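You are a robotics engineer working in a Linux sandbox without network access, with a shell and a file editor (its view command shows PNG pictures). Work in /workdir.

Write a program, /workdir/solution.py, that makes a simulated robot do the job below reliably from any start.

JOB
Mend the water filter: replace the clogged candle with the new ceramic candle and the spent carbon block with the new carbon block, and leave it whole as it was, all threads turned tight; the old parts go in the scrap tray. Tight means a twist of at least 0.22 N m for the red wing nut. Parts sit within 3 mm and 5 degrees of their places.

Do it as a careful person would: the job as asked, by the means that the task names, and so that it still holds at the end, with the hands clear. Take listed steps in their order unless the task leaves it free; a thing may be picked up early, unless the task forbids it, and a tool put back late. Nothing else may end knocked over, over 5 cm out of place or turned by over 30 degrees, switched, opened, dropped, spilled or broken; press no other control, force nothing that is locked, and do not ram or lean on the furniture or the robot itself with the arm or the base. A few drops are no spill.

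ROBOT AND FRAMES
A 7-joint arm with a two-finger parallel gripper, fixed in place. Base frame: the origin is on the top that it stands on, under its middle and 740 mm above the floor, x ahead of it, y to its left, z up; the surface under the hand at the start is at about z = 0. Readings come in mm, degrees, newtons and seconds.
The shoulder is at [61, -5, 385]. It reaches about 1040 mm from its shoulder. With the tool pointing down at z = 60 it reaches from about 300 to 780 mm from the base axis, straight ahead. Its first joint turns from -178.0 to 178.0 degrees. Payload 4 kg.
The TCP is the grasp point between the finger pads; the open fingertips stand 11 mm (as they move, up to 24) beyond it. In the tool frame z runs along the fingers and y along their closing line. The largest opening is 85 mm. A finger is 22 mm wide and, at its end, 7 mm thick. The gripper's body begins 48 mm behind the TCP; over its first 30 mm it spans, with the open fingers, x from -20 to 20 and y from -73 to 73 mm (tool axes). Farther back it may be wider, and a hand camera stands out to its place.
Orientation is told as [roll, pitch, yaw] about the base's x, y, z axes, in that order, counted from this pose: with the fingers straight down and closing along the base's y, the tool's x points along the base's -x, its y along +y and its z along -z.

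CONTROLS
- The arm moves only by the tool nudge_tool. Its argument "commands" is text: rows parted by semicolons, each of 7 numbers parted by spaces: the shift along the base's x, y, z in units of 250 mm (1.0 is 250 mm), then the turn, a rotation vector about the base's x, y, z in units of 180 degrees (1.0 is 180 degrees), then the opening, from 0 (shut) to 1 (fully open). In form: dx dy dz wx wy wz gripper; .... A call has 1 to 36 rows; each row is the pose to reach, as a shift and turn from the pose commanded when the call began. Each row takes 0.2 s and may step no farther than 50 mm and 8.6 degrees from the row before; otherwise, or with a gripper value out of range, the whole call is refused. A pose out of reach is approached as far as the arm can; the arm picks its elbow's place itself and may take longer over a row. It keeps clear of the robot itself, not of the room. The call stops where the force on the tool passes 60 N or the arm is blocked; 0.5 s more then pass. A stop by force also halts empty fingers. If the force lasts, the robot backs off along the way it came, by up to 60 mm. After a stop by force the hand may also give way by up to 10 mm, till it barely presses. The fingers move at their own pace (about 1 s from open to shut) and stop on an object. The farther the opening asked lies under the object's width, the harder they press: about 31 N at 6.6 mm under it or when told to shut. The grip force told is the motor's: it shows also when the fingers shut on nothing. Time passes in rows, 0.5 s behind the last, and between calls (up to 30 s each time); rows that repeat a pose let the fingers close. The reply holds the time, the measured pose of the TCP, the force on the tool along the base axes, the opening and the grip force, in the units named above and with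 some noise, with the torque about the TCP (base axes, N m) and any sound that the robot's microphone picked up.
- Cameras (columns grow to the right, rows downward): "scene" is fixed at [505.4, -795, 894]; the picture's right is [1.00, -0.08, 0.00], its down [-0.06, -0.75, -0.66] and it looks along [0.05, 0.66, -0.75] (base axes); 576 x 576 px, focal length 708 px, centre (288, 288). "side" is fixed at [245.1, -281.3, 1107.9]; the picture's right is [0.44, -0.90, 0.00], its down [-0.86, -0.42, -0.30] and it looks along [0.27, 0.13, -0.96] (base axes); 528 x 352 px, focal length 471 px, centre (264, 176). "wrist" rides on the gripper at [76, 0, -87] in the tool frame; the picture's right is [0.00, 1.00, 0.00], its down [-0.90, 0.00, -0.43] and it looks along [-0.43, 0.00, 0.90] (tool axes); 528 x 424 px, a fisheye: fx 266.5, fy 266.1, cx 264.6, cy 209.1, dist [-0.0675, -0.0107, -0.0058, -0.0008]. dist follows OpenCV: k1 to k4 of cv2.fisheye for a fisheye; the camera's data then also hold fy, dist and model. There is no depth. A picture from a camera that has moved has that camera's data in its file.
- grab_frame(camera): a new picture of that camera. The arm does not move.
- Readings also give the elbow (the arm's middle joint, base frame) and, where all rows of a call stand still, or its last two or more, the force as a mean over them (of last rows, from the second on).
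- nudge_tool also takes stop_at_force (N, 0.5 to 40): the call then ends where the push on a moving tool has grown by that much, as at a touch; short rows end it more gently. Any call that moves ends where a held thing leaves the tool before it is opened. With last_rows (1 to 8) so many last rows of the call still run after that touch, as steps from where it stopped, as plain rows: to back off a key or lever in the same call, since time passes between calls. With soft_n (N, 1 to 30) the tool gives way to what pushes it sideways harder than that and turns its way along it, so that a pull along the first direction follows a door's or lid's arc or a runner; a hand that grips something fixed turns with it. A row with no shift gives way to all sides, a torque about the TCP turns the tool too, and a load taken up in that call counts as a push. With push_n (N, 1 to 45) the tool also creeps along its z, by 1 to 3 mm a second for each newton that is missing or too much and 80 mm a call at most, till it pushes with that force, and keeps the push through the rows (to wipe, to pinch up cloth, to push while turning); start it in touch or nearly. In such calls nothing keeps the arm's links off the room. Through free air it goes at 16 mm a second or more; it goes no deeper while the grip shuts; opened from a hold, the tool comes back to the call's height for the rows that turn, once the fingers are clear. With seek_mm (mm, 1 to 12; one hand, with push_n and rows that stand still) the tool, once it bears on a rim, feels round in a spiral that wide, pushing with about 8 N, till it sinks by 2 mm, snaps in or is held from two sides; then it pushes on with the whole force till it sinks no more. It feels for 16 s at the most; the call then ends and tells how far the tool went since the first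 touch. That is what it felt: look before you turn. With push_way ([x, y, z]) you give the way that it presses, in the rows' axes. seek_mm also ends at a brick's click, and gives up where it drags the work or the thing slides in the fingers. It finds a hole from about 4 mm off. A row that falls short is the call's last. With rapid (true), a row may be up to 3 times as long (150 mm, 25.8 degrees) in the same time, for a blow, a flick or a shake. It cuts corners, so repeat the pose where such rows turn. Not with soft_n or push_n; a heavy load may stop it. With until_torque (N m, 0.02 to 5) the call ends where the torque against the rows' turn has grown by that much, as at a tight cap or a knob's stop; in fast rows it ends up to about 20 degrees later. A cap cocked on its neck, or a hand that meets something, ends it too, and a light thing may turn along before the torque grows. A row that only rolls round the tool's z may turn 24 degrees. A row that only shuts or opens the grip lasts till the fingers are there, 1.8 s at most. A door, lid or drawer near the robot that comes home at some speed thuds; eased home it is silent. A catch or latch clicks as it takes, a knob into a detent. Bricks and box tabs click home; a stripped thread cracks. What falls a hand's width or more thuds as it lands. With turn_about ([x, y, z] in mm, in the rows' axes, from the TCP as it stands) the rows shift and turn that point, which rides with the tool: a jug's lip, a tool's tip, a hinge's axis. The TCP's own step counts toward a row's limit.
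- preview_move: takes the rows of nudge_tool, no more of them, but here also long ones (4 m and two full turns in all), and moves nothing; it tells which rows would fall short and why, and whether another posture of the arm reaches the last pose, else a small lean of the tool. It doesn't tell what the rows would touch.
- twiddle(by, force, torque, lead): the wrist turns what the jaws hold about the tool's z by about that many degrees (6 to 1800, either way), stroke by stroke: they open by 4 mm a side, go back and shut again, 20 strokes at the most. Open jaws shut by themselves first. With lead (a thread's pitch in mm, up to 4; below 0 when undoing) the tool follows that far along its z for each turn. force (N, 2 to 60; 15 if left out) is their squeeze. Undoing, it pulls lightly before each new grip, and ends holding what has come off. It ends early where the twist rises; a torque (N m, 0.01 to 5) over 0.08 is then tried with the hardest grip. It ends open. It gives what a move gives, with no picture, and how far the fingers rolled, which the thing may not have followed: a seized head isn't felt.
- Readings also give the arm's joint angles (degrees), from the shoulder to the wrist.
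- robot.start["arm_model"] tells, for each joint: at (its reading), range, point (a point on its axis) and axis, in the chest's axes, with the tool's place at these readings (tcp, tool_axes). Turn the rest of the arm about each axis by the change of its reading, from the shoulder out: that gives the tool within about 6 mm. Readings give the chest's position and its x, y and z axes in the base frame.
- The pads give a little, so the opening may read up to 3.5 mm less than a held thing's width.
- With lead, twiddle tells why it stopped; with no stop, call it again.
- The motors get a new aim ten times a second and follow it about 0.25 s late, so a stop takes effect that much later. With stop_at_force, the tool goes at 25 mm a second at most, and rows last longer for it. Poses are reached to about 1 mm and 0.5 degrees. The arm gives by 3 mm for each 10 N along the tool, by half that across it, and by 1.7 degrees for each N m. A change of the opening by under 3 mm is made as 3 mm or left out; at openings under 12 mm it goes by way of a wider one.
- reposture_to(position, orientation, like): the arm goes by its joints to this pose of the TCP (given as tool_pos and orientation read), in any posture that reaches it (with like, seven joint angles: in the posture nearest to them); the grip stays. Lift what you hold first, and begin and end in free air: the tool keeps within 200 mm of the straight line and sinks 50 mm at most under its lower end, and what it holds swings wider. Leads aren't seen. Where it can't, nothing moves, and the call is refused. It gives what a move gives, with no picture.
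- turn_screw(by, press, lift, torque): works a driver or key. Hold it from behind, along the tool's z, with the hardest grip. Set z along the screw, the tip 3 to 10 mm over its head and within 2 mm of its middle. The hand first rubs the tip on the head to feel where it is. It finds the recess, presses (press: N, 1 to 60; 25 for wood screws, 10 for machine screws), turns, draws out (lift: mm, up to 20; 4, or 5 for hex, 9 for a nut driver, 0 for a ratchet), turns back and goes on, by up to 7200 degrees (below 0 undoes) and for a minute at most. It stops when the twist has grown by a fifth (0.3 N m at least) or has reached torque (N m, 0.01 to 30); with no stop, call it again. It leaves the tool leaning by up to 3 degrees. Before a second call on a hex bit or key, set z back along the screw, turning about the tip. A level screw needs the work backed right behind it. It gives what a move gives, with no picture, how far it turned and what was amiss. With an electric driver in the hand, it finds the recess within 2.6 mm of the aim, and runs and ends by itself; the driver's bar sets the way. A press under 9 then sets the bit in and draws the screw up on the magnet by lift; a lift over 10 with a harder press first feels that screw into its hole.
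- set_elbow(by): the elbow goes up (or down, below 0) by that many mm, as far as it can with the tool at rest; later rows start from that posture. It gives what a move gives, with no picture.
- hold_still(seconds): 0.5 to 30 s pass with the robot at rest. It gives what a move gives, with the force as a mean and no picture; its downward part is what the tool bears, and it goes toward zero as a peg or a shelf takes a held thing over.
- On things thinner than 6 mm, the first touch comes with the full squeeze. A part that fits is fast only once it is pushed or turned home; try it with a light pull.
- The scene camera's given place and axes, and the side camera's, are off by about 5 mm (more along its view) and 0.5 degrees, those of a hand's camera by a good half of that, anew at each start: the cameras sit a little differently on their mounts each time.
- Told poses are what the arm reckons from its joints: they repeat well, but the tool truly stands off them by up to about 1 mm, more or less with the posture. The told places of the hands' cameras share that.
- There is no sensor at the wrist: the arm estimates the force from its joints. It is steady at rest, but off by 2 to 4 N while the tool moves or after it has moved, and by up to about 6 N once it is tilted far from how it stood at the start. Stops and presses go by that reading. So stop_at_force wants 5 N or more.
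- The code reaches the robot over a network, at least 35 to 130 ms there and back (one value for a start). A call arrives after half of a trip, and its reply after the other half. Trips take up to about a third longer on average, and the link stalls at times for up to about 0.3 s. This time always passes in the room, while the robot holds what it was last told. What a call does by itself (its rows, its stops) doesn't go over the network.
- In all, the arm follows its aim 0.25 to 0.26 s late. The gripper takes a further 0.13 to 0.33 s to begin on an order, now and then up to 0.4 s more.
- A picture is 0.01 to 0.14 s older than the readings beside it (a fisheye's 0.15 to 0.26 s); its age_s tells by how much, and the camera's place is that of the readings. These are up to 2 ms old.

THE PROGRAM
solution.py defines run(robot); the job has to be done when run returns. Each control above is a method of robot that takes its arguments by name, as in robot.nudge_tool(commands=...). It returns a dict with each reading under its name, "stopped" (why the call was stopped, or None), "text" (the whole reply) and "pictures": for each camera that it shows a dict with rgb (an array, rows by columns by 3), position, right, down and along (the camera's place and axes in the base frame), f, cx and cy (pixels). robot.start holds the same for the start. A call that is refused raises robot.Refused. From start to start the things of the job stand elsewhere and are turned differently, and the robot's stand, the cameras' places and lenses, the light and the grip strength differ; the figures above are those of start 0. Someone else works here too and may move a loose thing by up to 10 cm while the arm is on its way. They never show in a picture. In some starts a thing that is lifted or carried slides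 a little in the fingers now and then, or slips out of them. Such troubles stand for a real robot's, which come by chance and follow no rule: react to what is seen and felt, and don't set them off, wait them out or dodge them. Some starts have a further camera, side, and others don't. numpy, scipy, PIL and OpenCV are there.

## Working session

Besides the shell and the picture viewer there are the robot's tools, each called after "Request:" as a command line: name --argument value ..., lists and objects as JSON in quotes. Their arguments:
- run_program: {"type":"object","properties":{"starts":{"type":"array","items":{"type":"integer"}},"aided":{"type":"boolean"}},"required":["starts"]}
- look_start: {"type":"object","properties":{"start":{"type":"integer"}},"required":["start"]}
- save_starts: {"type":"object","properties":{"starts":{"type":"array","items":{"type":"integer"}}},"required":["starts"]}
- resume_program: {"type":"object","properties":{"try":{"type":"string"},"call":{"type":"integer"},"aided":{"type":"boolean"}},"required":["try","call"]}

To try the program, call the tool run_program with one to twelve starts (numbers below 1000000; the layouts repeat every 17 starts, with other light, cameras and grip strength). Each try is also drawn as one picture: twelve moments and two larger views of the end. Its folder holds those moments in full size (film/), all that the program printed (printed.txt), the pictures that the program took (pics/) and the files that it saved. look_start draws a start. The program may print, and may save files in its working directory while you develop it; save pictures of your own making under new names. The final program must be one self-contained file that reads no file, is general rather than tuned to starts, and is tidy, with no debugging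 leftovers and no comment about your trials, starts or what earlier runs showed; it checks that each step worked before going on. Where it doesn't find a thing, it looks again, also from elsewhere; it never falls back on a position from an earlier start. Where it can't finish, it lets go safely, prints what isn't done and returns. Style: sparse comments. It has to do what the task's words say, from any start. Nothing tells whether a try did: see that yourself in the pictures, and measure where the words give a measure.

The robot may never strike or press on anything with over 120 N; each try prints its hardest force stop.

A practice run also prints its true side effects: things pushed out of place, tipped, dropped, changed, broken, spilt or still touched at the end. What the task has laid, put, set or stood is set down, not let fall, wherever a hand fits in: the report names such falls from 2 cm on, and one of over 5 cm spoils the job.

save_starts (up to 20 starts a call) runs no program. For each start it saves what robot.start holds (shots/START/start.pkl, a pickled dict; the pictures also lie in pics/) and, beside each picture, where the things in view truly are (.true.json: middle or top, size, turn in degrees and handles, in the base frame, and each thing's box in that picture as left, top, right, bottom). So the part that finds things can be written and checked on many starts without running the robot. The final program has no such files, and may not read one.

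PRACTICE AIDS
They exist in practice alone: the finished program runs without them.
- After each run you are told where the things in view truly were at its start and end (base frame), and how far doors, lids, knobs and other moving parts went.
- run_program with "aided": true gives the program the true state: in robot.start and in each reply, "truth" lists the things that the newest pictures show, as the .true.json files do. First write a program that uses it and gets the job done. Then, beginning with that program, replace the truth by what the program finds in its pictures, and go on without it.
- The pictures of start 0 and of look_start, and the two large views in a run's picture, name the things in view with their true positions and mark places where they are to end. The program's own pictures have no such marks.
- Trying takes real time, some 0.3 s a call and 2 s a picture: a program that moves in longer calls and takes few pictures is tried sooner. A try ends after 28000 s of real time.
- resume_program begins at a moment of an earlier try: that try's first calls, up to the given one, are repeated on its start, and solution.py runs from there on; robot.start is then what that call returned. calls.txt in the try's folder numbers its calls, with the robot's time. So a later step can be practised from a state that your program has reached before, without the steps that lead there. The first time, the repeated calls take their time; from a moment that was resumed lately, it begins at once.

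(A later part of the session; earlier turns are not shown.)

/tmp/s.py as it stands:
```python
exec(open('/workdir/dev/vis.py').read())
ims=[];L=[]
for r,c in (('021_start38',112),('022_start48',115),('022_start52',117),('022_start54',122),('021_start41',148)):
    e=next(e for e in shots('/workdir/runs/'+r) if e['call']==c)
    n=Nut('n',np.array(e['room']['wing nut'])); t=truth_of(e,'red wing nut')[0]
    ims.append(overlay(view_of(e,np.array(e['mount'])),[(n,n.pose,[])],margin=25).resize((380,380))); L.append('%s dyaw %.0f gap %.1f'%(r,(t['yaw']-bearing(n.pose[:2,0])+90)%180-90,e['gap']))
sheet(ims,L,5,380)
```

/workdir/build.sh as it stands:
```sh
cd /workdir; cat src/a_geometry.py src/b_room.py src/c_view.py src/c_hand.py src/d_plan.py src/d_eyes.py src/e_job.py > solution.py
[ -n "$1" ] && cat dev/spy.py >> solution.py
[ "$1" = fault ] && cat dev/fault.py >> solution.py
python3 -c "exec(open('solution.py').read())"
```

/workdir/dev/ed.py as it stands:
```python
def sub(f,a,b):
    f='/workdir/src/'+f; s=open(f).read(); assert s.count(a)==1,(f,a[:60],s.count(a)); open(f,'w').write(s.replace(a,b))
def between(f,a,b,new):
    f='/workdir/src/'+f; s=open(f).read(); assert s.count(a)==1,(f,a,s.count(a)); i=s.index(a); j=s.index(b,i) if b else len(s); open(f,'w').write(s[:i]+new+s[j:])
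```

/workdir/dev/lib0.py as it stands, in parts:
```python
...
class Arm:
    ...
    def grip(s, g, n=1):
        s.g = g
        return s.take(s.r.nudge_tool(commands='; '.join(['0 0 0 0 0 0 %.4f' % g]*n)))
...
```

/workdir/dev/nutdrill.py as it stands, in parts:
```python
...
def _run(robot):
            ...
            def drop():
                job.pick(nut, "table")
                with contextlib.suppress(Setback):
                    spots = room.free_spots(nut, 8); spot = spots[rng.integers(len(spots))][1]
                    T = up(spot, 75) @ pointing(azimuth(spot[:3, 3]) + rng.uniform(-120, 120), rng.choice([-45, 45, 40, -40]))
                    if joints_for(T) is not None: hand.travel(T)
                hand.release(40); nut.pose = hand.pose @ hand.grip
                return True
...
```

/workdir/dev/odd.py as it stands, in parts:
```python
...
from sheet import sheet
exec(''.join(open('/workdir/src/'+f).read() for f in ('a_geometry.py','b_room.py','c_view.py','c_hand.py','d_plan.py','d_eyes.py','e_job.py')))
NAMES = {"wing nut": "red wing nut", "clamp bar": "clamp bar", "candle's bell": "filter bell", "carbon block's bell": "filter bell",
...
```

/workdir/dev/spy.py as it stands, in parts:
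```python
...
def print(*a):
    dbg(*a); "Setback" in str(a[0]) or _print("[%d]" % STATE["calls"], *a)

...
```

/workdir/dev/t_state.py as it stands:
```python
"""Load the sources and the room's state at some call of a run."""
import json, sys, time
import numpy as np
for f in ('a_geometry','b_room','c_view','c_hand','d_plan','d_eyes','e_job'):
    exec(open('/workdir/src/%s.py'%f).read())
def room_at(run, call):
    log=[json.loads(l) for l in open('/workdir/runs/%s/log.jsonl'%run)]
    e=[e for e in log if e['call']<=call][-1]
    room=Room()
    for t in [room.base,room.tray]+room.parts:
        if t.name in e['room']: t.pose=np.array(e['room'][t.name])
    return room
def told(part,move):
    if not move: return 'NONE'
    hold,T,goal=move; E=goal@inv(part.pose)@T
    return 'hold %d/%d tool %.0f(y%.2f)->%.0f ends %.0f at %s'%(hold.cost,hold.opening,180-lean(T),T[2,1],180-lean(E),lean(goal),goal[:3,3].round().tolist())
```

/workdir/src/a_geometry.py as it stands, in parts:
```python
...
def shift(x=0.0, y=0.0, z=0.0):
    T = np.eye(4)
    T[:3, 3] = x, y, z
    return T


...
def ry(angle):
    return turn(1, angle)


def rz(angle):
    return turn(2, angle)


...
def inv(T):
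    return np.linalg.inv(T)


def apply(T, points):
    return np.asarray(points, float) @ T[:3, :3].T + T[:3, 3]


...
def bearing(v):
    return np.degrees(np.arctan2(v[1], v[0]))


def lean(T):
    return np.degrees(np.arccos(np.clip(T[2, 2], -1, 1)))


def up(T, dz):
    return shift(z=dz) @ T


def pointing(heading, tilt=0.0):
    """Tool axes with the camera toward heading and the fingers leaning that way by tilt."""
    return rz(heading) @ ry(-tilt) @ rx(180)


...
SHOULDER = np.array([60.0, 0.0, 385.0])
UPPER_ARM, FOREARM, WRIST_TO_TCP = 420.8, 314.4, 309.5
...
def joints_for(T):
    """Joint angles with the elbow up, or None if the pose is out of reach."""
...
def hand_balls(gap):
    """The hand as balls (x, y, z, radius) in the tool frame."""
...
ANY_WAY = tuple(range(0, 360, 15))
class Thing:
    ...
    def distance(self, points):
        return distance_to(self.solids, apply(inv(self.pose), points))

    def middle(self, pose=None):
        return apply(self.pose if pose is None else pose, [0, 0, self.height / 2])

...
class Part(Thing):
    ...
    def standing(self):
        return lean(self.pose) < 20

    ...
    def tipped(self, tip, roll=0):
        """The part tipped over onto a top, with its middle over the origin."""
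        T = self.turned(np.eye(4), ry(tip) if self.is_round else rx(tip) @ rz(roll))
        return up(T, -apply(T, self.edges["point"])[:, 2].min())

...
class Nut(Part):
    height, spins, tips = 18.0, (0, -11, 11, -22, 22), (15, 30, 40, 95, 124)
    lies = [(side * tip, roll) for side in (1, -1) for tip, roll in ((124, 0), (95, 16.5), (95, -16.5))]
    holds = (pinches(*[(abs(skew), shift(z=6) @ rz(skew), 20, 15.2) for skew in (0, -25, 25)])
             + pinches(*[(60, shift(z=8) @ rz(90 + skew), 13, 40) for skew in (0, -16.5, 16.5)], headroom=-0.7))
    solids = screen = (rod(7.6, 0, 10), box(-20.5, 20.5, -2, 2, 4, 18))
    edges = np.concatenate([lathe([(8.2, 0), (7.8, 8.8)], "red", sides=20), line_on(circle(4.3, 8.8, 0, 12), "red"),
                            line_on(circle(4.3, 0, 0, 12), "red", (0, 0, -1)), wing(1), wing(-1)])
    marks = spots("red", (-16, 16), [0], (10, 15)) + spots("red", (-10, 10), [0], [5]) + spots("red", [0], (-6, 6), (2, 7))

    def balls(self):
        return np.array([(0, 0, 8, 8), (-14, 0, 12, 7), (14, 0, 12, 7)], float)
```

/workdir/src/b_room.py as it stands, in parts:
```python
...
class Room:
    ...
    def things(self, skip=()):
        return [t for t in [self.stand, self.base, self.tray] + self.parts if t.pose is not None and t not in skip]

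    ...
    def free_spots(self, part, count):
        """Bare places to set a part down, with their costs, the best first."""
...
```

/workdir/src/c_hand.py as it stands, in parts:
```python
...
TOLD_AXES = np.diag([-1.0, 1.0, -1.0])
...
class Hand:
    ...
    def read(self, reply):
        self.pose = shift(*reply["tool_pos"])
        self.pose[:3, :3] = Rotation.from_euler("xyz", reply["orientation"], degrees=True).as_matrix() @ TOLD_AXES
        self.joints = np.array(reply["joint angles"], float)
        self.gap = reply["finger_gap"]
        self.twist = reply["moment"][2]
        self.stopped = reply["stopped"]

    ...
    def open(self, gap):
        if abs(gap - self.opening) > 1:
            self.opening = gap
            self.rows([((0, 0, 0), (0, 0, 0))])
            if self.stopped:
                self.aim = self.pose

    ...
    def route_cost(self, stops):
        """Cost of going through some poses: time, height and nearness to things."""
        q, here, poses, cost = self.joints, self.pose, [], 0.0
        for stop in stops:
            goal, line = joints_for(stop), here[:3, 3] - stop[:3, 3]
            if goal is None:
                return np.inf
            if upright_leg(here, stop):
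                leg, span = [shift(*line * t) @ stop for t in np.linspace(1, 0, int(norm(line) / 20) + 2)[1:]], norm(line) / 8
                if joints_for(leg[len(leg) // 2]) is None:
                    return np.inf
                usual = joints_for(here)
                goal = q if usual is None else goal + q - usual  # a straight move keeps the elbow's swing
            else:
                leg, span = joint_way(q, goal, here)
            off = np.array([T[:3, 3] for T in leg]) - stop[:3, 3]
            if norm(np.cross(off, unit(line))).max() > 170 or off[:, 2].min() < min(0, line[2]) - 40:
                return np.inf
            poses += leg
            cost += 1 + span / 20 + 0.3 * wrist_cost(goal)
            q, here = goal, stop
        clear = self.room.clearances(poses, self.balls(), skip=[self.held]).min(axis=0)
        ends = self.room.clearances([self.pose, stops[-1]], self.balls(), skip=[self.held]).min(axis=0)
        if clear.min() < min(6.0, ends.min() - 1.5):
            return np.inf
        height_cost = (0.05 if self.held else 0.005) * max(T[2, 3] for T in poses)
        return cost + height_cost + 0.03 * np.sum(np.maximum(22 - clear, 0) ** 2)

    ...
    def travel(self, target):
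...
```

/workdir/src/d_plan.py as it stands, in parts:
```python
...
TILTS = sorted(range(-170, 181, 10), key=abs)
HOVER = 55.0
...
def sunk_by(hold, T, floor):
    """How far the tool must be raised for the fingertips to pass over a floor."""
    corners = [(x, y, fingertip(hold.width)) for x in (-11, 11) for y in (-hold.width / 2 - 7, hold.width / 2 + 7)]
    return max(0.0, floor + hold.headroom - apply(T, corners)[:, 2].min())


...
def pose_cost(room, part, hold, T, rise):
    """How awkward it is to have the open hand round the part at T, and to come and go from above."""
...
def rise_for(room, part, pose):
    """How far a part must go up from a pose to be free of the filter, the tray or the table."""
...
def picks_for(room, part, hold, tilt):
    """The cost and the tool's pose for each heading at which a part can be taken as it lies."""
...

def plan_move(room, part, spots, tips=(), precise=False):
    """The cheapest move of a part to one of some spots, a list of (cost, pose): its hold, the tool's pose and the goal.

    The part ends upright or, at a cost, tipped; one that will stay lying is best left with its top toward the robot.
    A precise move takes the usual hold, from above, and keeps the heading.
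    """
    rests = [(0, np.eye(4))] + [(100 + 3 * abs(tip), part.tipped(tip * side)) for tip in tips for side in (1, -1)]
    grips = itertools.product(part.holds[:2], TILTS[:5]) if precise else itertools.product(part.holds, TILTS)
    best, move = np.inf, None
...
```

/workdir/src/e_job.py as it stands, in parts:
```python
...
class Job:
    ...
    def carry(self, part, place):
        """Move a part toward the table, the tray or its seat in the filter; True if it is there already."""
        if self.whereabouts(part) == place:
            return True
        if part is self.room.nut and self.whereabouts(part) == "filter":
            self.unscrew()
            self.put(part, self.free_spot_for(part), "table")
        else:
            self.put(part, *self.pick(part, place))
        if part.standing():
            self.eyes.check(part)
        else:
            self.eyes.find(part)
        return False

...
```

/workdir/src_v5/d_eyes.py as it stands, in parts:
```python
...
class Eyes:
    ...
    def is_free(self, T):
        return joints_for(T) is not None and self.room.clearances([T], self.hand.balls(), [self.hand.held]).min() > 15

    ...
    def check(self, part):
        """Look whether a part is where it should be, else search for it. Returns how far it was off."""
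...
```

Request:
run_program --starts '[151,152,153,154,155,156]' --aided true

```text
start 151: the program ran to its end; ended at 1540 s after 690 calls; force stops 1, the hardest at 150 N; side effects: none; picture: runs/032_start151/film.png
truly, at the start (base frame, mm): filter base middle [136.0, -313.0, 94.0], turned -91.0 degrees; new ceramic candle middle [252.0, -144.0, 55.0], turned -149.0 degrees; filter bell middle [131.0, -247.0, 98.0], turned -91.0 degrees; new carbon block middle [319.0, -490.0, 54.0], turned 159.0 degrees; filter bell middle [129.0, -361.0, 98.0], turned -91.0 degrees; clamp bar middle [130.0, -304.0, 163.0], turned -91.0 degrees; red wing nut middle [130.0, -304.0, 178.0], turned -91.0 degrees; clogged candle middle [131.0, -247.0, 85.0], turned -91.0 degrees; spent carbon block middle [129.0, -361.0, 84.0], turned -91.0 degrees; twin scrap top [220.0, -650.0, 4.0], turned -90.0 degrees
truly, at the end (base frame, mm): filter base middle [136.0, -313.0, 94.0], turned -91.0 degrees; new ceramic candle middle [252.0, -144.0, 55.0], turned -149.0 degrees; filter bell middle [131.0, -247.0, 98.0], turned -92.0 degrees; new carbon block middle [319.0, -490.0, 54.0], turned 159.0 degrees; filter bell middle [130.0, -360.0, 98.0], turned -109.0 degrees; clamp bar middle [130.0, -304.0, 163.0], turned -91.0 degrees; red wing nut middle [95.0, -510.0, 9.0], turned 145.0 degrees; clogged candle middle [131.0, -247.0, 85.0], turned -91.0 degrees; spent carbon block middle [129.0, -361.0, 84.0], turned -91.0 degrees; twin scrap top [220.0, -650.0, 4.0], turned -90.0 degrees; scrap tray middle [220.0, -650.0, 18.0], turned -90.0 degrees
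drill 0: lean 0 ->  tilt 0/0, 0 calls
drill 1: lean 95 ->  tilt 0/0, 87 calls
drill 2: lean 0 ->  tilt 0/0, 0 calls
drill 3: lean 124 ->  tilt 0/0, 37 calls
drill 4: lean 95 ->  tilt 0/0, 141 calls
drill 5: lean 95 ->  tilt 0/0, 29 calls
drill 6: lean 0 ->  tilt 0/0, 0 calls
sim 1540 s, real 1387 s

start 152: the program ran to its end; ended at 1632 s after 754 calls; force stops 0; side effects: none; picture: runs/032_start152/film.png
truly, at the start (base frame, mm): filter base middle [359.0, 366.0, 94.0], turned 105.0 degrees; new ceramic candle middle [135.0, 294.0, 55.0], turned 173.0 degrees; filter bell middle [382.0, 304.0, 98.0], turned 105.0 degrees; new carbon block middle [249.0, 132.0, 54.0], turned -55.0 degrees; filter bell middle [352.0, 414.0, 98.0], turned 105.0 degrees; clamp bar middle [367.0, 359.0, 163.0], turned 105.0 degrees; red wing nut middle [367.0, 359.0, 178.0], turned 105.0 degrees; clogged candle middle [382.0, 304.0, 85.0], turned 105.0 degrees; spent carbon block middle [352.0, 414.0, 84.0], turned 105.0 degrees; twin scrap top [516.0, 615.0, 4.0], turned 45.0 degrees
truly, at the end (base frame, mm): filter base middle [354.0, 364.0, 94.0], turned 108.0 degrees; new ceramic candle middle [135.0, 294.0, 55.0], turned 173.0 degrees; filter bell middle [380.0, 304.0, 98.0], turned 108.0 degrees; new carbon block middle [249.0, 132.0, 54.0], turned -55.0 degrees; filter bell middle [343.0, 418.0, 100.0], turned 10.0 degrees; clamp bar middle [316.0, 362.0, 43.0], turned 16.0 degrees; red wing nut middle [564.0, 359.0, 9.0], turned 62.0 degrees; clogged candle middle [380.0, 304.0, 85.0], turned 109.0 degrees; spent carbon block middle [345.0, 413.0, 84.0], turned 107.0 degrees; twin scrap top [516.0, 615.0, 4.0], turned 45.0 degrees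; scrap tray middle [516.0, 615.0, 18.0], turned 45.0 degrees
drill 0: lean 95 ->  tilt 0/15, 89 calls
drill 1: lean 95 ->  tilt 0/0, 33 calls
drill 2: lean 95 ->  tilt 0/15, 27 calls
drill 3: lean 124 ->  tilt 0/0, 40 calls
drill 4: lean 0 ->  tilt 0/0, 0 calls
drill 5: lean 0 ->  tilt 0/0, 0 calls
drill 6: lean 124 ->  tilt 0/15, 66 calls
sim 1632 s, real 1472 s

start 153: the program ran to its end; ended at 1698 s after 711 calls; force stops 0; side effects: none; picture: runs/032_start153/film.png
truly, at the start (base frame, mm): filter base middle [614.0, -102.0, 94.0], turned -56.0 degrees; new ceramic candle middle [274.0, -116.0, 55.0], turned 129.0 degrees; filter bell middle [572.0, -51.0, 98.0], turned -56.0 degrees; new carbon block middle [454.0, 81.0, 54.0], turned 12.0 degrees; filter bell middle [636.0, -145.0, 98.0], turned -56.0 degrees; clamp bar middle [604.0, -98.0, 163.0], turned -56.0 degrees; red wing nut middle [604.0, -98.0, 178.0], turned -56.0 degrees; clogged candle middle [572.0, -51.0, 85.0], turned -56.0 degrees; spent carbon block middle [636.0, -145.0, 84.0], turned -56.0 degrees; twin scrap top [757.0, -375.0, 4.0], turned -45.0 degrees; leaflet middle [535.0, 298.0, 133.0], turned -48.0 degrees
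truly, at the end (base frame, mm): filter base middle [614.0, -102.0, 94.0], turned -56.0 degrees; new ceramic candle middle [274.0, -116.0, 55.0], turned 129.0 degrees; filter bell middle [572.0, -51.0, 98.0], turned -56.0 degrees; new carbon block middle [454.0, 81.0, 54.0], turned 12.0 degrees; filter bell middle [636.0, -145.0, 98.0], turned -56.0 degrees; clamp bar middle [604.0, -98.0, 163.0], turned -56.0 degrees; red wing nut middle [377.0, -218.0, 7.0], turned 59.0 degrees; clogged candle middle [572.0, -51.0, 85.0], turned -56.0 degrees; spent carbon block middle [636.0, -145.0, 84.0], turned -56.0 degrees; twin scrap top [757.0, -375.0, 4.0], turned -45.0 degrees
drill 0: lean 95 ->  tilt 0/0, 23 calls
drill 1: lean 0 ->  tilt 0/0, 0 calls
drill 2: it went wrong too often
sim 1698 s, real 1512 s

start 154: the program ran to its end; ended at 1375 s after 590 calls; force stops 0; side effects: none; picture: runs/032_start154/film.png
truly, at the start (base frame, mm): filter base middle [347.0, -154.0, 94.0], turned -35.0 degrees; new ceramic candle middle [224.0, 13.0, 55.0], turned 37.0 degrees; filter bell middle [290.0, -121.0, 98.0], turned -35.0 degrees; new carbon block middle [238.0, 229.0, 54.0], turned 27.0 degrees; filter bell middle [383.0, -187.0, 98.0], turned -35.0 degrees; clamp bar middle [337.0, -154.0, 163.0], turned -35.0 degrees; red wing nut middle [337.0, -154.0, 178.0], turned -35.0 degrees; clogged candle middle [290.0, -121.0, 85.0], turned -35.0 degrees; spent carbon block middle [383.0, -187.0, 84.0], turned -35.0 degrees; twin scrap top [615.0, -304.0, 4.0], turned -45.0 degrees
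truly, at the end (base frame, mm): filter base middle [347.0, -154.0, 94.0], turned -35.0 degrees; new ceramic candle middle [224.0, 13.0, 55.0], turned 37.0 degrees; filter bell middle [290.0, -121.0, 98.0], turned -35.0 degrees; new carbon block middle [238.0, 229.0, 54.0], turned 27.0 degrees; filter bell middle [383.0, -187.0, 98.0], turned -35.0 degrees; clamp bar middle [337.0, -154.0, 163.0], turned -36.0 degrees; red wing nut middle [680.0, -31.0, 9.0], turned -95.0 degrees; clogged candle middle [290.0, -121.0, 85.0], turned -35.0 degrees; spent carbon block middle [383.0, -187.0, 84.0], turned -35.0 degrees; twin scrap top [615.0, -304.0, 4.0], turned -45.0 degrees; scrap tray middle [615.0, -304.0, 18.0], turned -45.0 degrees
drill 0: lean 176 ->  tilt 0/0, 103 calls
drill 1: lean 124 ->  tilt 0/0, 42 calls
drill 2: lean 124 ->  tilt 0/0, 40 calls
drill 3: lean 0 ->  tilt 0/0, 0 calls
drill 4: lean 0 ->  tilt 0/0, 0 calls
drill 5: lean 0 ->  tilt 0/0, 0 calls
drill 6: lean 0 ->  tilt 0/0, 0 calls
sim 1375 s, real 1341 s

start 155: the program ran to its end; ended at 2199 s after 943 calls; force stops 1, the hardest at 89 N; side effects: none; picture: runs/032_start155/film.png
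truly, at the start (base frame, mm): filter base middle [452.0, -273.0, 94.0], turned -27.0 degrees; new ceramic candle middle [294.0, -97.0, 55.0], turned 134.0 degrees; filter bell middle [391.0, -248.0, 98.0], turned -27.0 degrees; new carbon block middle [630.0, -166.0, 54.0], turned 167.0 degrees; filter bell middle [493.0, -301.0, 98.0], turned -27.0 degrees; clamp bar middle [442.0, -274.0, 163.0], turned -27.0 degrees; red wing nut middle [442.0, -274.0, 178.0], turned -27.0 degrees; clogged candle middle [391.0, -248.0, 85.0], turned -27.0 degrees; spent carbon block middle [493.0, -301.0, 84.0], turned -27.0 degrees; twin scrap top [721.0, -410.0, 4.0], turned -45.0 degrees
truly, at the end (base frame, mm): filter base middle [438.0, -264.0, 94.0], turned -26.0 degrees; new ceramic candle middle [294.0, -97.0, 55.0], turned 134.0 degrees; filter bell middle [376.0, -241.0, 98.0], turned -26.0 degrees; new carbon block middle [728.0, -129.0, 20.0], turned 110.0 degrees; filter bell middle [479.0, -291.0, 98.0], turned -24.0 degrees; clamp bar middle [537.0, -166.0, 6.0], turned -168.0 degrees; red wing nut middle [266.0, -284.0, 7.0], turned -156.0 degrees; clogged candle middle [376.0, -242.0, 85.0], turned -27.0 degrees; spent carbon block middle [478.0, -291.0, 84.0], turned -26.0 degrees; twin scrap top [721.0, -410.0, 4.0], turned -45.0 degrees
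drill 0: lean 124 ->  tilt 0/0, 32 calls
drill 1: lean 124 ->  tilt 0/0, 80 calls
drill 2: lean 95 ->  tilt 0/0, 43 calls
drill 3: lean 95 ->  tilt 0/0, 37 calls
drill 4: lean 124 ->  tilt 0/0, 74 calls
drill 5: lean 124 ->  tilt 0/0, 72 calls
drill 6: the wing nut cannot be reached
sim 2199 s, real 1893 s

start 156: the program ran to its end; ended at 1138 s after 498 calls; force stops 0; side effects: none; picture: runs/032_start156/film.png
truly, at the start (base frame, mm): filter base middle [621.0, -186.0, 94.0], turned -36.0 degrees; new ceramic candle middle [442.0, -192.0, 55.0], turned 84.0 degrees; filter bell middle [564.0, -153.0, 98.0], turned -36.0 degrees; new carbon block middle [432.0, 121.0, 54.0], turned -74.0 degrees; filter bell middle [657.0, -220.0, 98.0], turned -36.0 degrees; clamp bar middle [610.0, -187.0, 163.0], turned -36.0 degrees; red wing nut middle [610.0, -187.0, 178.0], turned -36.0 degrees; clogged candle middle [564.0, -153.0, 85.0], turned -36.0 degrees; spent carbon block middle [657.0, -220.0, 84.0], turned -36.0 degrees; twin scrap top [792.0, -410.0, 4.0], turned -45.0 degrees; leaflet middle [589.0, 225.0, 133.0], turned -35.0 degrees
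truly, at the end (base frame, mm): filter base middle [621.0, -186.0, 94.0], turned -36.0 degrees; new ceramic candle middle [443.0, -192.0, 55.0], turned 83.0 degrees; filter bell middle [564.0, -153.0, 98.0], turned -36.0 degrees; new carbon block middle [432.0, 121.0, 54.0], turned -74.0 degrees; filter bell middle [657.0, -220.0, 98.0], turned -36.0 degrees; clamp bar middle [610.0, -187.0, 163.0], turned -36.0 degrees; red wing nut middle [374.0, -190.0, 9.0], turned -157.0 degrees; clogged candle middle [564.0, -153.0, 85.0], turned -36.0 degrees; spent carbon block middle [657.0, -220.0, 84.0], turned -36.0 degrees; twin scrap top [792.0, -410.0, 4.0], turned -45.0 degrees
drill 0: lean 0 ->  tilt 0/0, 0 calls
drill 1: lean 95 ->  tilt 0/0, 24 calls
drill 2: lean 0 ->  tilt 0/0, 0 calls
drill 3: lean 95 ->  tilt 0/15, 28 calls
drill 4: lean 0 ->  tilt 0/0, 0 calls
drill 5: lean 95 ->  tilt 0/0, 29 calls
drill 6: lean 0 ->  tilt 0/0, 0 calls
sim 1137 s, real 1037 s
```

```bash
cd /workdir && for s in 151 152 153 154 155 156; do echo "== $s"; grep -n "leant\|passed its\|blocked\|touch" runs/032_start$s/calls.log | cut -d: -f1 | while read n; do sed -n "$((n-1))p" runs/032_start$s/calls.log | cut -d' ' -f1,2,4,5,10-16 | cut -c1-150;  sed -n "${n}p" runs/032_start$s/calls.log | cut -d' ' -f1,2,4,5,6,10- | cut -c1-260; done; done 2>&1 | head -90
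```

```text
== 151
357 nudge [-75.4,-373.6,245.7] [0.0,0.0,130.3] j=[-111, 24, -1, 110, 1, 47, 60]
358 repos [-46.7,-389.0,93.9] [-0.5,-38.8,173.3] [-5.1,-5.0,4.8] j=[-79, 53, 0, 111, 56, 46, 22] stopped: the force on the tool passed its limit at 150 N (the readings are from after the stop); the commanded pose is now the measured one
== 152
== 153
== 154
== 155
711 repos [404.2,-249.5,384.8] [-0.1,0.1,155.1] j=[-34, 17, 3, 90, -1, 73, 12]
712 repos [336.5,-361.7,127.2] [1.1,-33.8,-161.9] [1.4,1.2,-3.0] j=[-37, 54, -4, 88, 34, 64, 30] stopped: the force on the tool passed its limit at 89 N (the readings are from after the stop); the commanded pose is now the measured one
== 156
```

```bash
cd /workdir && grep "plan wing\|Setback\|DRILL\|-> None" runs/032_start153/debug.txt | cut -c1-160 | tail -32
```

```text
 176  403    plan wing nut table ((hold60,[465.0, -283.9, 21.2]125,[460.0, -280.0, 0.0]),table)
 199  458  plan wing nut table ((hold0,[459.0, -279.2, 26.0],[460.0, -280.0, 0.0]),table)
 240  542  -> None [442.6, -305.3, 0.0] err [-0.4, 0.7, 0.0] tilt 0/0
 240  542  DRILL start 1 0 err [-0.4, 0.7, 0.0] tilt 0/0
 240  542  plan wing nut table ((hold0,[442.6, -305.3, 26.0],[440.0, -300.0, 0.0]),table)
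 273  634  -> None [384.1, -201.5, 11.2]124 err [-0.7, -0.2, -0.8] tilt 124/124
 273  634  DRILL start 2 124 err [-0.7, -0.2, -0.8] tilt 124/124
 273  634    plan wing nut table ((hold60,[375.3, -197.2, 23.8]166,[387.8, -224.5, 8.4]95),table)
 312  726    -> None [389.3, -222.3, 8.4]95 err [-0.6, 0.0, -0.3] tilt 95/95
 312  726    plan wing nut table ((hold60,[379.3, -216.8, 23.9]165,[384.1, -224.1, 5.1]40),table)
 321  754  Setback: the fingers missed the wing nut.
 338  804  -> None [384.7, -220.1, 11.2]124 err [-0.4, 0.4, -0.8] tilt 124/124
 338  804    plan wing nut table ((hold60,[382.6, -217.9, 24.0]164,[387.8, -224.5, 8.4]95),table)
 375  897    -> None [381.7, -221.5, 11.2]124 err [-0.8, 0.2, -0.8] tilt 124/124
 375  897    plan wing nut table ((hold60,[379.0, -220.0, 24.0]164,[387.8, -224.5, 8.4]95),table)
 412  987    -> None [382.1, -221.0, 11.2]124 err [-0.5, 0.6, -0.8] tilt 124/124
 412  987    plan wing nut table ((hold60,[379.4, -219.5, 24.0]164,[387.8, -224.5, 8.4]95),table)
 447 1077    -> None [382.6, -221.5, 11.2]124 err [-0.9, 0.1, -0.8] tilt 124/124
 447 1077    plan wing nut table ((hold60,[379.9, -220.0, 24.0]164,[387.8, -224.5, 8.4]95),table)
 484 1166    -> None [382.6, -221.3, 11.2]124 err [-0.9, 0.5, -0.8] tilt 124/124
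 484 1166    plan wing nut table ((hold60,[379.9, -219.8, 24.0]164,[387.8, -224.5, 8.4]95),table)
 521 1255    -> None [382.1, -221.6, 11.2]124 err [-0.5, 0.1, -0.8] tilt 124/124
 521 1255    plan wing nut table ((hold60,[379.4, -220.1, 24.0]164,[387.8, -224.5, 8.4]95),table)
 559 1344    -> None [382.5, -221.6, 11.2]124 err [-1.0, 0.2, -0.8] tilt 124/124
 559 1344    plan wing nut table ((hold60,[379.8, -220.0, 24.0]164,[387.8, -224.5, 8.4]95),table)
 597 1433    -> None [382.1, -221.6, 11.2]124 err [-0.3, 0.2, -0.8] tilt 124/124
 597 1433    plan wing nut table ((hold60,[379.5, -220.0, 24.0]164,[387.8, -224.5, 8.4]95),table)
 635 1522    -> None [382.3, -221.5, 11.2]124 err [-0.2, 0.1, -0.8] tilt 124/124
 635 1522    plan wing nut table ((hold60,[379.6, -220.0, 24.0]164,[387.8, -224.5, 8.4]95),table)
 673 1610    -> None [382.8, -222.0, 11.2]124 err [-0.6, -0.2, -0.8] tilt 124/124
 673 1610    plan wing nut table ((hold60,[380.2, -220.4, 24.0]164,[387.8, -224.5, 8.4]95),table)
 710 1698    -> None [382.4, -222.0, 11.2]124 err [-1.0, -0.1, -0.8] tilt 124/124
```

```bash
cd /workdir && cat > /tmp/col.py <<'EOF'
exec(open('/workdir/dev/t_state.py').read())
import re
def calls(run):
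    out=[]
    for l in open('/workdir/runs/%s/calls.log'%run):
        w=l.split(); m=re.search(r'j=(\[.*?\])',l)
        T=shift(*eval(w[3])); T[:3,:3]=Rotation.from_euler('xyz',eval(w[4]),degrees=True).as_matrix()@TOLD_AXES
        out.append(dict(n=int(w[0]),kind=w[1],T=T,q=np.array(eval(m[1]),float),gap=float(w[7]),line=l))
    return out
def arm_points(q):
    A=shift(*SHOULDER)@rz(q[0])@ry(q[1])@rz(-q[2])@shift(z=UPPER_ARM); W=A@ry(q[3])@rz(-q[4])@shift(z=FOREARM)
    return A,W
if __name__=='__main__':
  for run,n in (('032_start151',358),('032_start155',712)):
    C=calls(run); c=[c for c in C if c['n']==n][0]; room=room_at(run,n)
    A,W=arm_points(c['q']); print(run,'elbow',A[:3,3].round(),'wrist',W[:3,3].round(),'tool z',c['T'][:3,2].round(2),'x',c['T'][:3,0].round(2))
    B=hand_balls(c['gap']); P=apply(c['T'],B[:,:3])
    for t in room.things():
        d=t.distance(P)-B[:,3]; k=d.argmin()
        if d[k]<45: print('  ',t.name,'%.0f'%d[k],B[k])
    for name,p in (('bar end',apply(room.bar.pose,[76,0,12])),('bar end2',apply(room.bar.pose,[-76,0,12])),('rod',apply(room.base.pose,[0,0,187]))):
        print('   ',name,'in tool',apply(inv(c['T']),p).round(),'in forearm',apply(inv(W),p).round())
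EOF
python3 /tmp/col.py; grep -n "plan wing\|Setback" runs/032_start152/debug.txt | cut -c1-150 | head -30; python3 - <<'EOF'
import json
for run in ('032_start152','032_start151','032_start155'):
  last={}
  for l in open('/workdir/runs/%s/log.jsonl'%run):
    e=json.loads(l)
    for t in e['truth']:
        if t['name'] in('clamp bar','filter base'):
            c=t['centre']
            if t['name'] in last and max(abs(a-b) for a,b in zip(c,last[t['name']][1]))>2: print(run,t['name'],last[t['name']],e['call'],c)
            last[t['name']]=(e['call'],c)
EOF
```

```text
032_start151 elbow [ 124. -330.  638.] wrist [ 141. -415.  336.] tool z [-0.62  0.08 -0.78] x [ 0.77 -0.09 -0.63]
   wing nut 7 [ 0.   12.15 20.    4.  ]
   clamp bar -9 [  62.  -26. -145.   30.]
   carbon block's bell -15 [  62.  -26. -145.   30.]
   spent carbon block 7 [  62.  -26. -145.   30.]
    bar end in tool [  88.  -31. -167.] in forearm [ 50.  64. 150.]
    bar end2 in tool [  76. -182. -156.] in forearm [104. 200. 109.]
    rod in tool [  70. -106. -175.] in forearm [ 74. 128. 113.]
032_start155 elbow [ 332. -205.  632.] wrist [ 499. -304.  385.] tool z [-0.52 -0.19 -0.83] x [ 0.79  0.26 -0.56]
   filter base 1 [  62.  -26. -145.   30.]
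   clamp bar -1 [  88.    0. -108.   18.]
   candle's bell 27 [  0. -52. -78.  18.]
   carbon block's bell -5 [  88.    0. -108.   18.]
   spent carbon block 11 [ 86.   0. -92.  21.]
    bar end in tool [ 127.    7. -136.] in forearm [108.  60. 177.]
    bar end2 in tool [  39. -103.  -78.] in forearm [217. 110.  84.]
    rod in tool [  73.  -48. -122.] in forearm [153.  80. 116.]
49: 160  352  plan wing nut table ((hold0,[560.1, 359.5, 26.0],[560.0, 360.0, 0.0]),table)
62: 194  421    plan wing nut table ((hold60,[502.5, 444.4, 24.3]155,[561.2, 355.7, 4.0]30),table)
66: 205  450  Setback: the fingers missed the wing nut.
74: 222  490    plan wing nut table ((hold60,[485.2, 443.1, 23.8]166,[567.8, 364.5, 8.4]95),table)
88: 259  577    plan wing nut table ((hold60,[556.3, 354.6, 24.0]145,[560.6, 357.8, 2.1]15),table)
100: 283  624  plan wing nut table ((hold0,[559.9, 359.9, 29.0]165,[560.0, 360.0, 0.0]),table)
104: 295  642  Setback: the fingers missed the wing nut.
111: 315  686  plan wing nut table ((hold0,[558.3, 354.9, 27.5]170,[560.0, 360.0, 0.0]),table)
124: 349  763    plan wing nut table ((hold60,[495.4, 350.9, 24.3]155,[562.0, 358.8, 2.1]15),table)
129: 363  802  Setback: the wing nut slipped out.
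138: 382  852  plan wing nut table ((hold0,[541.6, 327.7, 26.0],[560.0, 340.0, 0.0]),table)
142: 391  873  plan wing nut table ((hold0,[541.4, 327.5, 26.0],[560.0, 340.0, 0.0]),table)
150: 412  919  plan wing nut table ((hold0,[601.6, 262.2, 26.0],[560.0, 340.0, 0.0]),table)
163: 444  992    plan wing nut table ((hold60,[555.2, 286.0, 24.0]145,[562.0, 338.8, 2.1]15),table)
175: 471 1047  plan wing nut table ((hold0,[562.0, 335.5, 29.0]165,[560.0, 340.0, 0.0]),table)
179: 483 1066  Setback: the fingers missed the wing nut.
186: 502 1111  plan wing nut table ((hold0,[570.6, 338.0, 26.0],[560.0, 340.0, 0.0]),table)
199: 538 1182    plan wing nut table ((hold60,[585.5, 173.5, 24.1]146,[562.2, 336.1, 4.0]30),table)
214: 578 1281  plan wing nut table ((hold0,[569.0, 324.0, 26.0],[560.0, 340.0, 0.0]),table)
229: 619 1363  plan wing nut table ((hold0,[544.5, 456.3, 26.0],[560.0, 360.0, 0.0]),table)
243: 651 1428  plan wing nut table ((hold0,[545.0, 456.1, 26.0],[560.0, 360.0, 0.0]),table)
256: 684 1494    plan wing nut table ((hold60,[543.3, 464.6, 23.8]166,[567.8, 364.5, 8.4]95),table)
270: 724 1586    plan wing nut table ((hold60,[554.0, 358.5, 24.0]145,[562.0, 358.8, 2.1]15),table)
032_start152 filter base (591, [359.0, 366.0, 94.0]) 606 [354.0, 364.0, 94.0]
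032_start152 clamp bar (591, [367.0, 359.0, 163.0]) 606 [316.0, 362.0, 43.0]
032_start155 filter base (336, [452.0, -273.0, 94.0]) 346 [438.0, -264.0, 94.0]
032_start155 clamp bar (336, [441.0, -275.0, 163.0]) 346 [535.0, -160.0, 6.0]
032_start155 clamp bar (640, [535.0, -160.0, 6.0]) 649 [537.0, -166.0, 6.0]
```

View /workdir/start0/pics/000_scene.png

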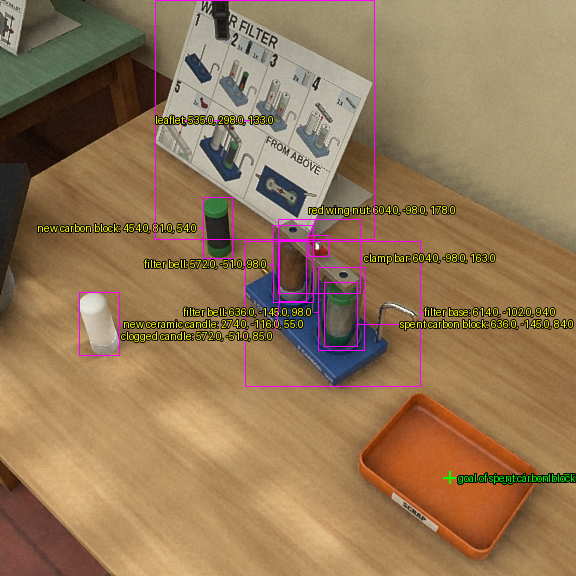

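```bash
cd /workdir && cat > dev/drillstat.py <<'EOF'
import re,glob,sys
for f in sorted(glob.glob('/workdir/runs/%s*/debug.txt'%sys.argv[1])):
    L=open(f).read().split('\n'); calls={int(l.split()[0]):l.split() for l in open(f.replace('debug.txt','calls.log'))}; out=[]
    for i,l in enumerate(L):
        m=re.search(r'plan wing nut \w+ \(\(hold(\d+),\[.*?\](\d*),\[.*?\](\d*)\)',l)
        if m and int(m[1])>=60:
            rest=res=None
            for k in L[i+1:i+40]:
                t=re.search(r'tilt (\d+)/',k)
                if t and rest is None: rest=t[1]
                if 'Setback' in k: res=k.split('Setback: the ')[1].split()[1 if 'fingers' in k else 2]+'(%s)'%calls[int(k.split()[0])-('fingers' in k)][7]; break
                if 'plan ' in k: res='replan'; break
                if t and ('-> None' in k or ('check wing' in k and 'load' in ''.join(L[i:L.index(k,i)]))): res=t[1]; break
            out.append('%s@%d>%s=%s'%(rest,180-int(m[2] or 180),m[3] or 0,res))
    print(f[14:26],*out)
EOF
python3 dev/drillstat.py 032; grep -n "DRILL start 6" -B3 -A6 runs/032_start155/debug.txt | cut -c1-160; grep "DRILL start 0" -A12 runs/032_start154/debug.txt | cut -c1-160
```

```text
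264- 722 1563    examine wing nut [270.1, -290.8, 11.2]124
265- 731 1590    -> (0.52,[269.9, -291.2, 11.2]124) [323.6, -366.4, 107.1]34 err [62.3, -80.7, 107.5] tilt 124/34
266- 731 1590  -> None [269.9, -291.2, 11.2]124 err [0.9, -0.4, -0.8] tilt 124/124
267: 731 1590  DRILL start 6 124 err [0.9, -0.4, -0.8] tilt 124/124
268- 731 1590  carry wing nut table
269- 731 1590    plan wing nut table ((hold60,[265.9, -282.3, 23.8]166,[426.3, -466.3, 8.4]95),table)
270- 736 1607      confirm wing nut True 0.47 shift [-0.3, 0.0] err [0.6, -0.4, -0.8] tilt 124/124
271- 736 1607    check wing nut 0.27 [269.6, -291.2, 11.2]124 err [0.6, -0.4, -0.8] tilt 124/124
272- 738 1610    feel stop 19.4 above aim
273- 738 1610  Setback: the hand met something on its way to the wing nut.
 185  397  DRILL start 0 176 
 185  397  carry wing nut table
 185  397    plan wing nut table ((hold60,[572.3, 22.4, 24.6]136,[489.0, -20.0, 8.4]95),table)
 189  443      confirm wing nut True 0.59 shift [0.3, 0.5] 
 189  443    check wing nut 0.53 [565.1, 27.0, 19.4]176 
 194  448    confirm wing nut True 0.48 shift [0.2, 0.3] 
 198  453    check_load 0.00 [564.9, 26.5, 73.9]176 err [-0.6, -0.2, 1.9] tilt 180/176 grip [2.1, -0.0, 9.6]40
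 202  467    check_load None 0.00 [488.9, -19.9, 63.5]95 err [1.0, 0.1, -0.3] tilt 92/95 grip [2.1, -0.0, 9.6]40
 204  471    feel stop 12.8 above aim
 207  474    find wing nut
 214  496      guesses wing nut 2 [472.6, -18.9, 11.2]124
 214  496      examine wing nut [472.6, -18.9, 11.2]124
 223  523      -> (0.51,[473.0, -18.7, 11.2]124) [488.4, -20.1, 8.4]95 err [12.4, -1.1, 0.7] tilt 124/95Traceback (most recent call last):
  File "/workdir/dev/drillstat.py", line 11, in <module>
    if 'Setback' in k: res=k.split('Setback: the ')[1].split()[1 if 'fingers' in k else 2]+'(%s)'%calls[int(k.split()[0])-('fingers' in k)][7]; break
                           ~~~~~~~~~~~~~~~~~~~~~~~~^^^
IndexError: list index out of range
```

```bash
cd /workdir && sed -i "s/res=k.split('Setback: the ')\[1\].split()\[1 if 'fingers' in k else 2\]/res=k.split('Setback: ')[1].split()[2]/" dev/drillstat.py && python3 dev/drillstat.py 032;  awk '$1>=731' runs/032_start155/debug.txt | grep "plan\|Setback\|feel\|-> None" | cut -c1-150 | head -20; awk '$1>=736 && $1<=739' runs/032_start155/calls.log | cut -c1-200
```

```text
 731 1590  -> None [269.9, -291.2, 11.2]124 err [0.9, -0.4, -0.8] tilt 124/124
 731 1590    plan wing nut table ((hold60,[265.9, -282.3, 23.8]166,[426.3, -466.3, 8.4]95),table)
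 738 1610    feel stop 19.4 above aim
 738 1610  Setback: the hand met something on its way to the wing nut.
 756 1660  -> None [270.1, -291.3, 11.2]124 err [1.1, -0.4, -0.8] tilt 124/124
 756 1660    plan wing nut table ((hold60,[268.0, -286.4, 22.8]174,[344.5, -427.8, 8.4]95),table)
 761 1677    feel stop 19.3 above aim
 761 1677  Setback: the hand met something on its way to the wing nut.
 778 1726  -> None [269.9, -291.2, 11.2]124 err [0.9, -0.4, -0.8] tilt 124/124
 778 1726    plan wing nut table ((hold60,[266.0, -282.2, 23.8]166,[426.3, -466.3, 8.4]95),table)
 783 1745    feel stop 19.5 above aim
 783 1745  Setback: the hand met something on its way to the wing nut.
 801 1795  -> None [269.9, -291.3, 11.2]124 err [0.8, -0.4, -0.8] tilt 124/124
 801 1795    plan wing nut table ((hold60,[268.6, -288.5, 24.0]164,[224.5, -327.8, 8.4]95),table)
 806 1814    feel stop 17.9 above aim
 806 1814  Setback: the hand met something on its way to the wing nut.
 824 1864  -> None [270.0, -291.1, 11.2]124 err [1.0, -0.3, -0.8] tilt 124/124
 824 1864    plan wing nut table ((hold60,[270.4, -292.1, 24.0]144,[343.7, -426.5, 11.2]124),table)
 829 1882    feel stop 15.2 above aim
 829 1882  Setback: the hand met something on its way to the wing nut.
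737 nudge 1607.6 [266.1,-282.1,68.6] [0.1,14.0,113.6] [-1.1,0.6,2.2] [-0.1,-0.07,0.06] 63.9 0.1 j=[-50, 45, 0, 139, -12, -18, -4] 
738 nudge 1609.6 [265.1,-282.1,43.2] [-0.1,13.9,113.6] [0.4,0.5,5.5] [0.09,0.43,-0.18] 63.9 0.1 j=[-52, 50, -1, 138, -10, -22, -5] stopped in row 7: the force on the tool changed by as much as was ask
739 nudge 1610.8 [265.9,-282.7,83.2] [0.0,14.1,113.6] [-0.6,-0.9,0.3] [0.01,-0.03,-0.08] 63.9 0.0 j=[-50, 42, 1, 139, -12, -15, -4] Traceback (most recent call last):
  File "/workdir/dev/drillstat.py", line 11, in <module>
    if 'Setback' in k: res=k.split('Setback: ')[1].split()[2]+'(%s)'%calls[int(k.split()[0])-('fingers' in k)][7]; break
                                                                     ~~~~~^^^^^^^^^^^^^^^^^^^^^^^^^^^^^^^^^^^^
KeyError: 488
```

```bash
cd /workdir && sed -i "s/calls\[int(k.split()\[0\])-('fingers' in k)\]\[7\]/calls.get(int(k.split()[0])-('fingers' in k),'????????')[7]/" dev/drillstat.py && python3 dev/drillstat.py 032
```

```text
032_start151 95@15>30=missed(25.5) 124@14>95=nut(5.9) 95@35>0=0 124@54>30=0 95@25>15=missed(26.3) 124@24>40=no(?) 124@24>40=no(?) 124@24>40=0 95@55>0=0
032_start152 95@25>30=missed(16.0) 124@14>95=95 95@35>15=0 95@25>15=nut(3.6) 95@35>15=0 124@34>30=0 124@14>95=95 95@35>15=0
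032_start153 95@55>0=0 124@14>95=95 95@15>40=missed(28.0) 124@16>95=124 124@16>95=124 124@16>95=124 124@16>95=124 124@16>95=124 124@16>95=124 124@16>95=124 124@16>95=124 124@16>95=124 124@16>95=124
032_start154 180@44>95=124 124@14>95=95 95@25>30=missed(16.0) 124@54>30=0 124@24>40=0
032_start155 124@24>40=nut(14.3) 124@16>95=124 124@54>30=0 95@35>0=0 95@55>0=0 124@34>30=no(?) 124@34>30=no(?) 124@14>95=95 95@55>0=0 124@14>95=met(63.9) 124@6>95=met(63.5) 124@14>95=met(63.5) 124@16>95=met(63.5) 124@36>124=met(63.5) 124@14>95=met(63.9) 124@16>95=met(63.5) 124@36>124=met(63.5) 124@36>124=met(63.5)
032_start156 95@35>0=0 95@35>15=0 95@15>95=missed(17.5)
```

```bash
cd /workdir && python3 - <<'EOF'
exec(open('dev/ed.py').read())
sub('a_geometry.py','shift(z=8) @ rz(90 + skew), 13, 40)','shift(z=5.5) @ rz(90 + skew), 15, 40)')
sub('c_hand.py','if clear.min() < min(6.0, ends.min() - 1.5):','if clear.min() < min(6.0, ends[0] - 1.5, max(ends[1], -3) - 1.5):')
sub('e_job.py','''        if part.standing():
            self.eyes.check(part)''','''        if lean(part.pose) < 10:
            self.eyes.check(part)''')
between('d_plan.py','def plan_move(','','''def righting_cost(room, part, hold, pose):
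    """How awkward it will be to come at a lying part slantwise from its top, so as to stand it up."""
    if lean(pose) < 60:
        return 0.0
    T = shift(*part.middle(pose)[:2], 30) @ pointing(bearing(-pose[:2, 2]), 45)
    return min(pose_cost(room, part, hold, T, HOVER), 200.0)


def plan_move(room, part, spots, tips=(), precise=False):
    """The cheapest move of a part to one of some spots, a list of (cost, pose): its hold, the tool's pose and the goal.

    The part ends upright or, at a cost, tipped. A precise move takes the usual hold, from above, and keeps the heading.
    """
    rests = [(0, np.eye(4))] + [(100 + 3 * abs(tip), part.tipped(tip * side)) for tip in tips for side in (1, -1)]
    grips = itertools.product(part.holds[:2], TILTS[:5]) if precise else itertools.product(part.holds, TILTS)
    best, move = np.inf, None
    for grip_cost, hold, tilt in sorted(((hold.cost + 0.5 * abs(tilt), hold, tilt) for hold, tilt in grips), key=lambda grip: grip[0]):
        if grip_cost >= best:
            break
        picks = picks_for(room, part, hold, tilt)
        if not picks:
            continue
        easiest = min(picks, key=lambda heading: picks[heading][0])
        spins = part.headings if precise and part is room.bar else ANY_WAY
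        for (rest_cost, rest), (spot_cost, spot), spin in itertools.product(rests, spots, spins):
            keep = precise and part.keeps_heading
            heading = spin if keep and spin in picks else easiest
            cost = grip_cost + rest_cost + spot_cost + picks[heading][0] + 40 * (keep and heading != spin)
            if cost >= best:
                continue
            pick, goal = picks[heading][1], spot @ rz(spin) @ rest @ rz(-heading)
            T = goal @ inv(part.pose) @ pick
            fall = sunk_by(hold, T, spot[2, 3]) if hold.headroom < 0 else 0.0
            if T[2, 2] > 0.1 or fall > 8:
                continue
            T = up(T, fall)
            cost += 6 * fall + pose_cost(room, part, hold, T, rise_for(room, part, goal))
            if cost < best:
                cost += 0.03 * abs(joints_for(T)[6] - joints_for(pick)[6]) + righting_cost(room, part, hold, goal)
            if cost < best:
                best, move = cost, (hold, pick, goal)
    return move
''')
sub('../dev/nutdrill.py','if joints_for(T) is not None: hand.travel(T)','if job.eyes.is_free(T): hand.travel(T)')
EOF
python3 - <<'EOF'
exec(open('/workdir/dev/t_state.py').read())
room=room_at('032_start153',380); part=room.nut
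for p in ((380,-220),(700,80)):
  for h in (0,90,180,270):
    part.pose=shift(*p)@rz(h)@part.tipped(124); out=[]
    for k in range(3):
        t0=time.time();m=plan_move(room,part,room.free_spots(part,24),part.tips);out.append(told(part,m)+' %.0fs'%(time.time()-t0))
        if not m or lean(m[2])<50: break
        part.pose=shift(*m[2][:2,3])@rz(bearing(m[2][:2,0]))@part.tipped(124*np.sign(m[2][2,1]))
    print(p,h,' | '.join(out).replace('hold 60/64 ','').replace('(y0.00)','').replace('(y-0.00)',''))
EOF
```

```text
(380, -220) 0 tool 54->40 ends 30 at [384.0, -222.0, 4.0] 9s
(380, -220) 90 tool 44->50 ends 30 at [380.0, -224.0, 4.0] 10s
(380, -220) 180 tool 54->40 ends 30 at [383.0, -223.0, 4.0] 7s
(380, -220) 270 tool 54->40 ends 30 at [384.0, -222.0, 4.0] 8s
(700, 80) 0 tool 44->50 ends 30 at [659.0, 144.0, 4.0] 10s
(700, 80) 90 tool 14->15 ends 95 at [660.0, 131.0, 8.0] 5s | tool 44->50 ends 30 at [661.0, 136.0, 4.0] 8s
(700, 80) 180 tool 44->50 ends 30 at [661.0, 136.0, 4.0] 9s
(700, 80) 270 tool 54->40 ends 30 at [660.0, 144.0, 4.0] 6s
```

```bash
cd /workdir && sh build.sh dev; cat dev/nutdrill.py >> solution.py; python3 -c "exec(open('solution.py').read())"
```

```text
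(no output)
```

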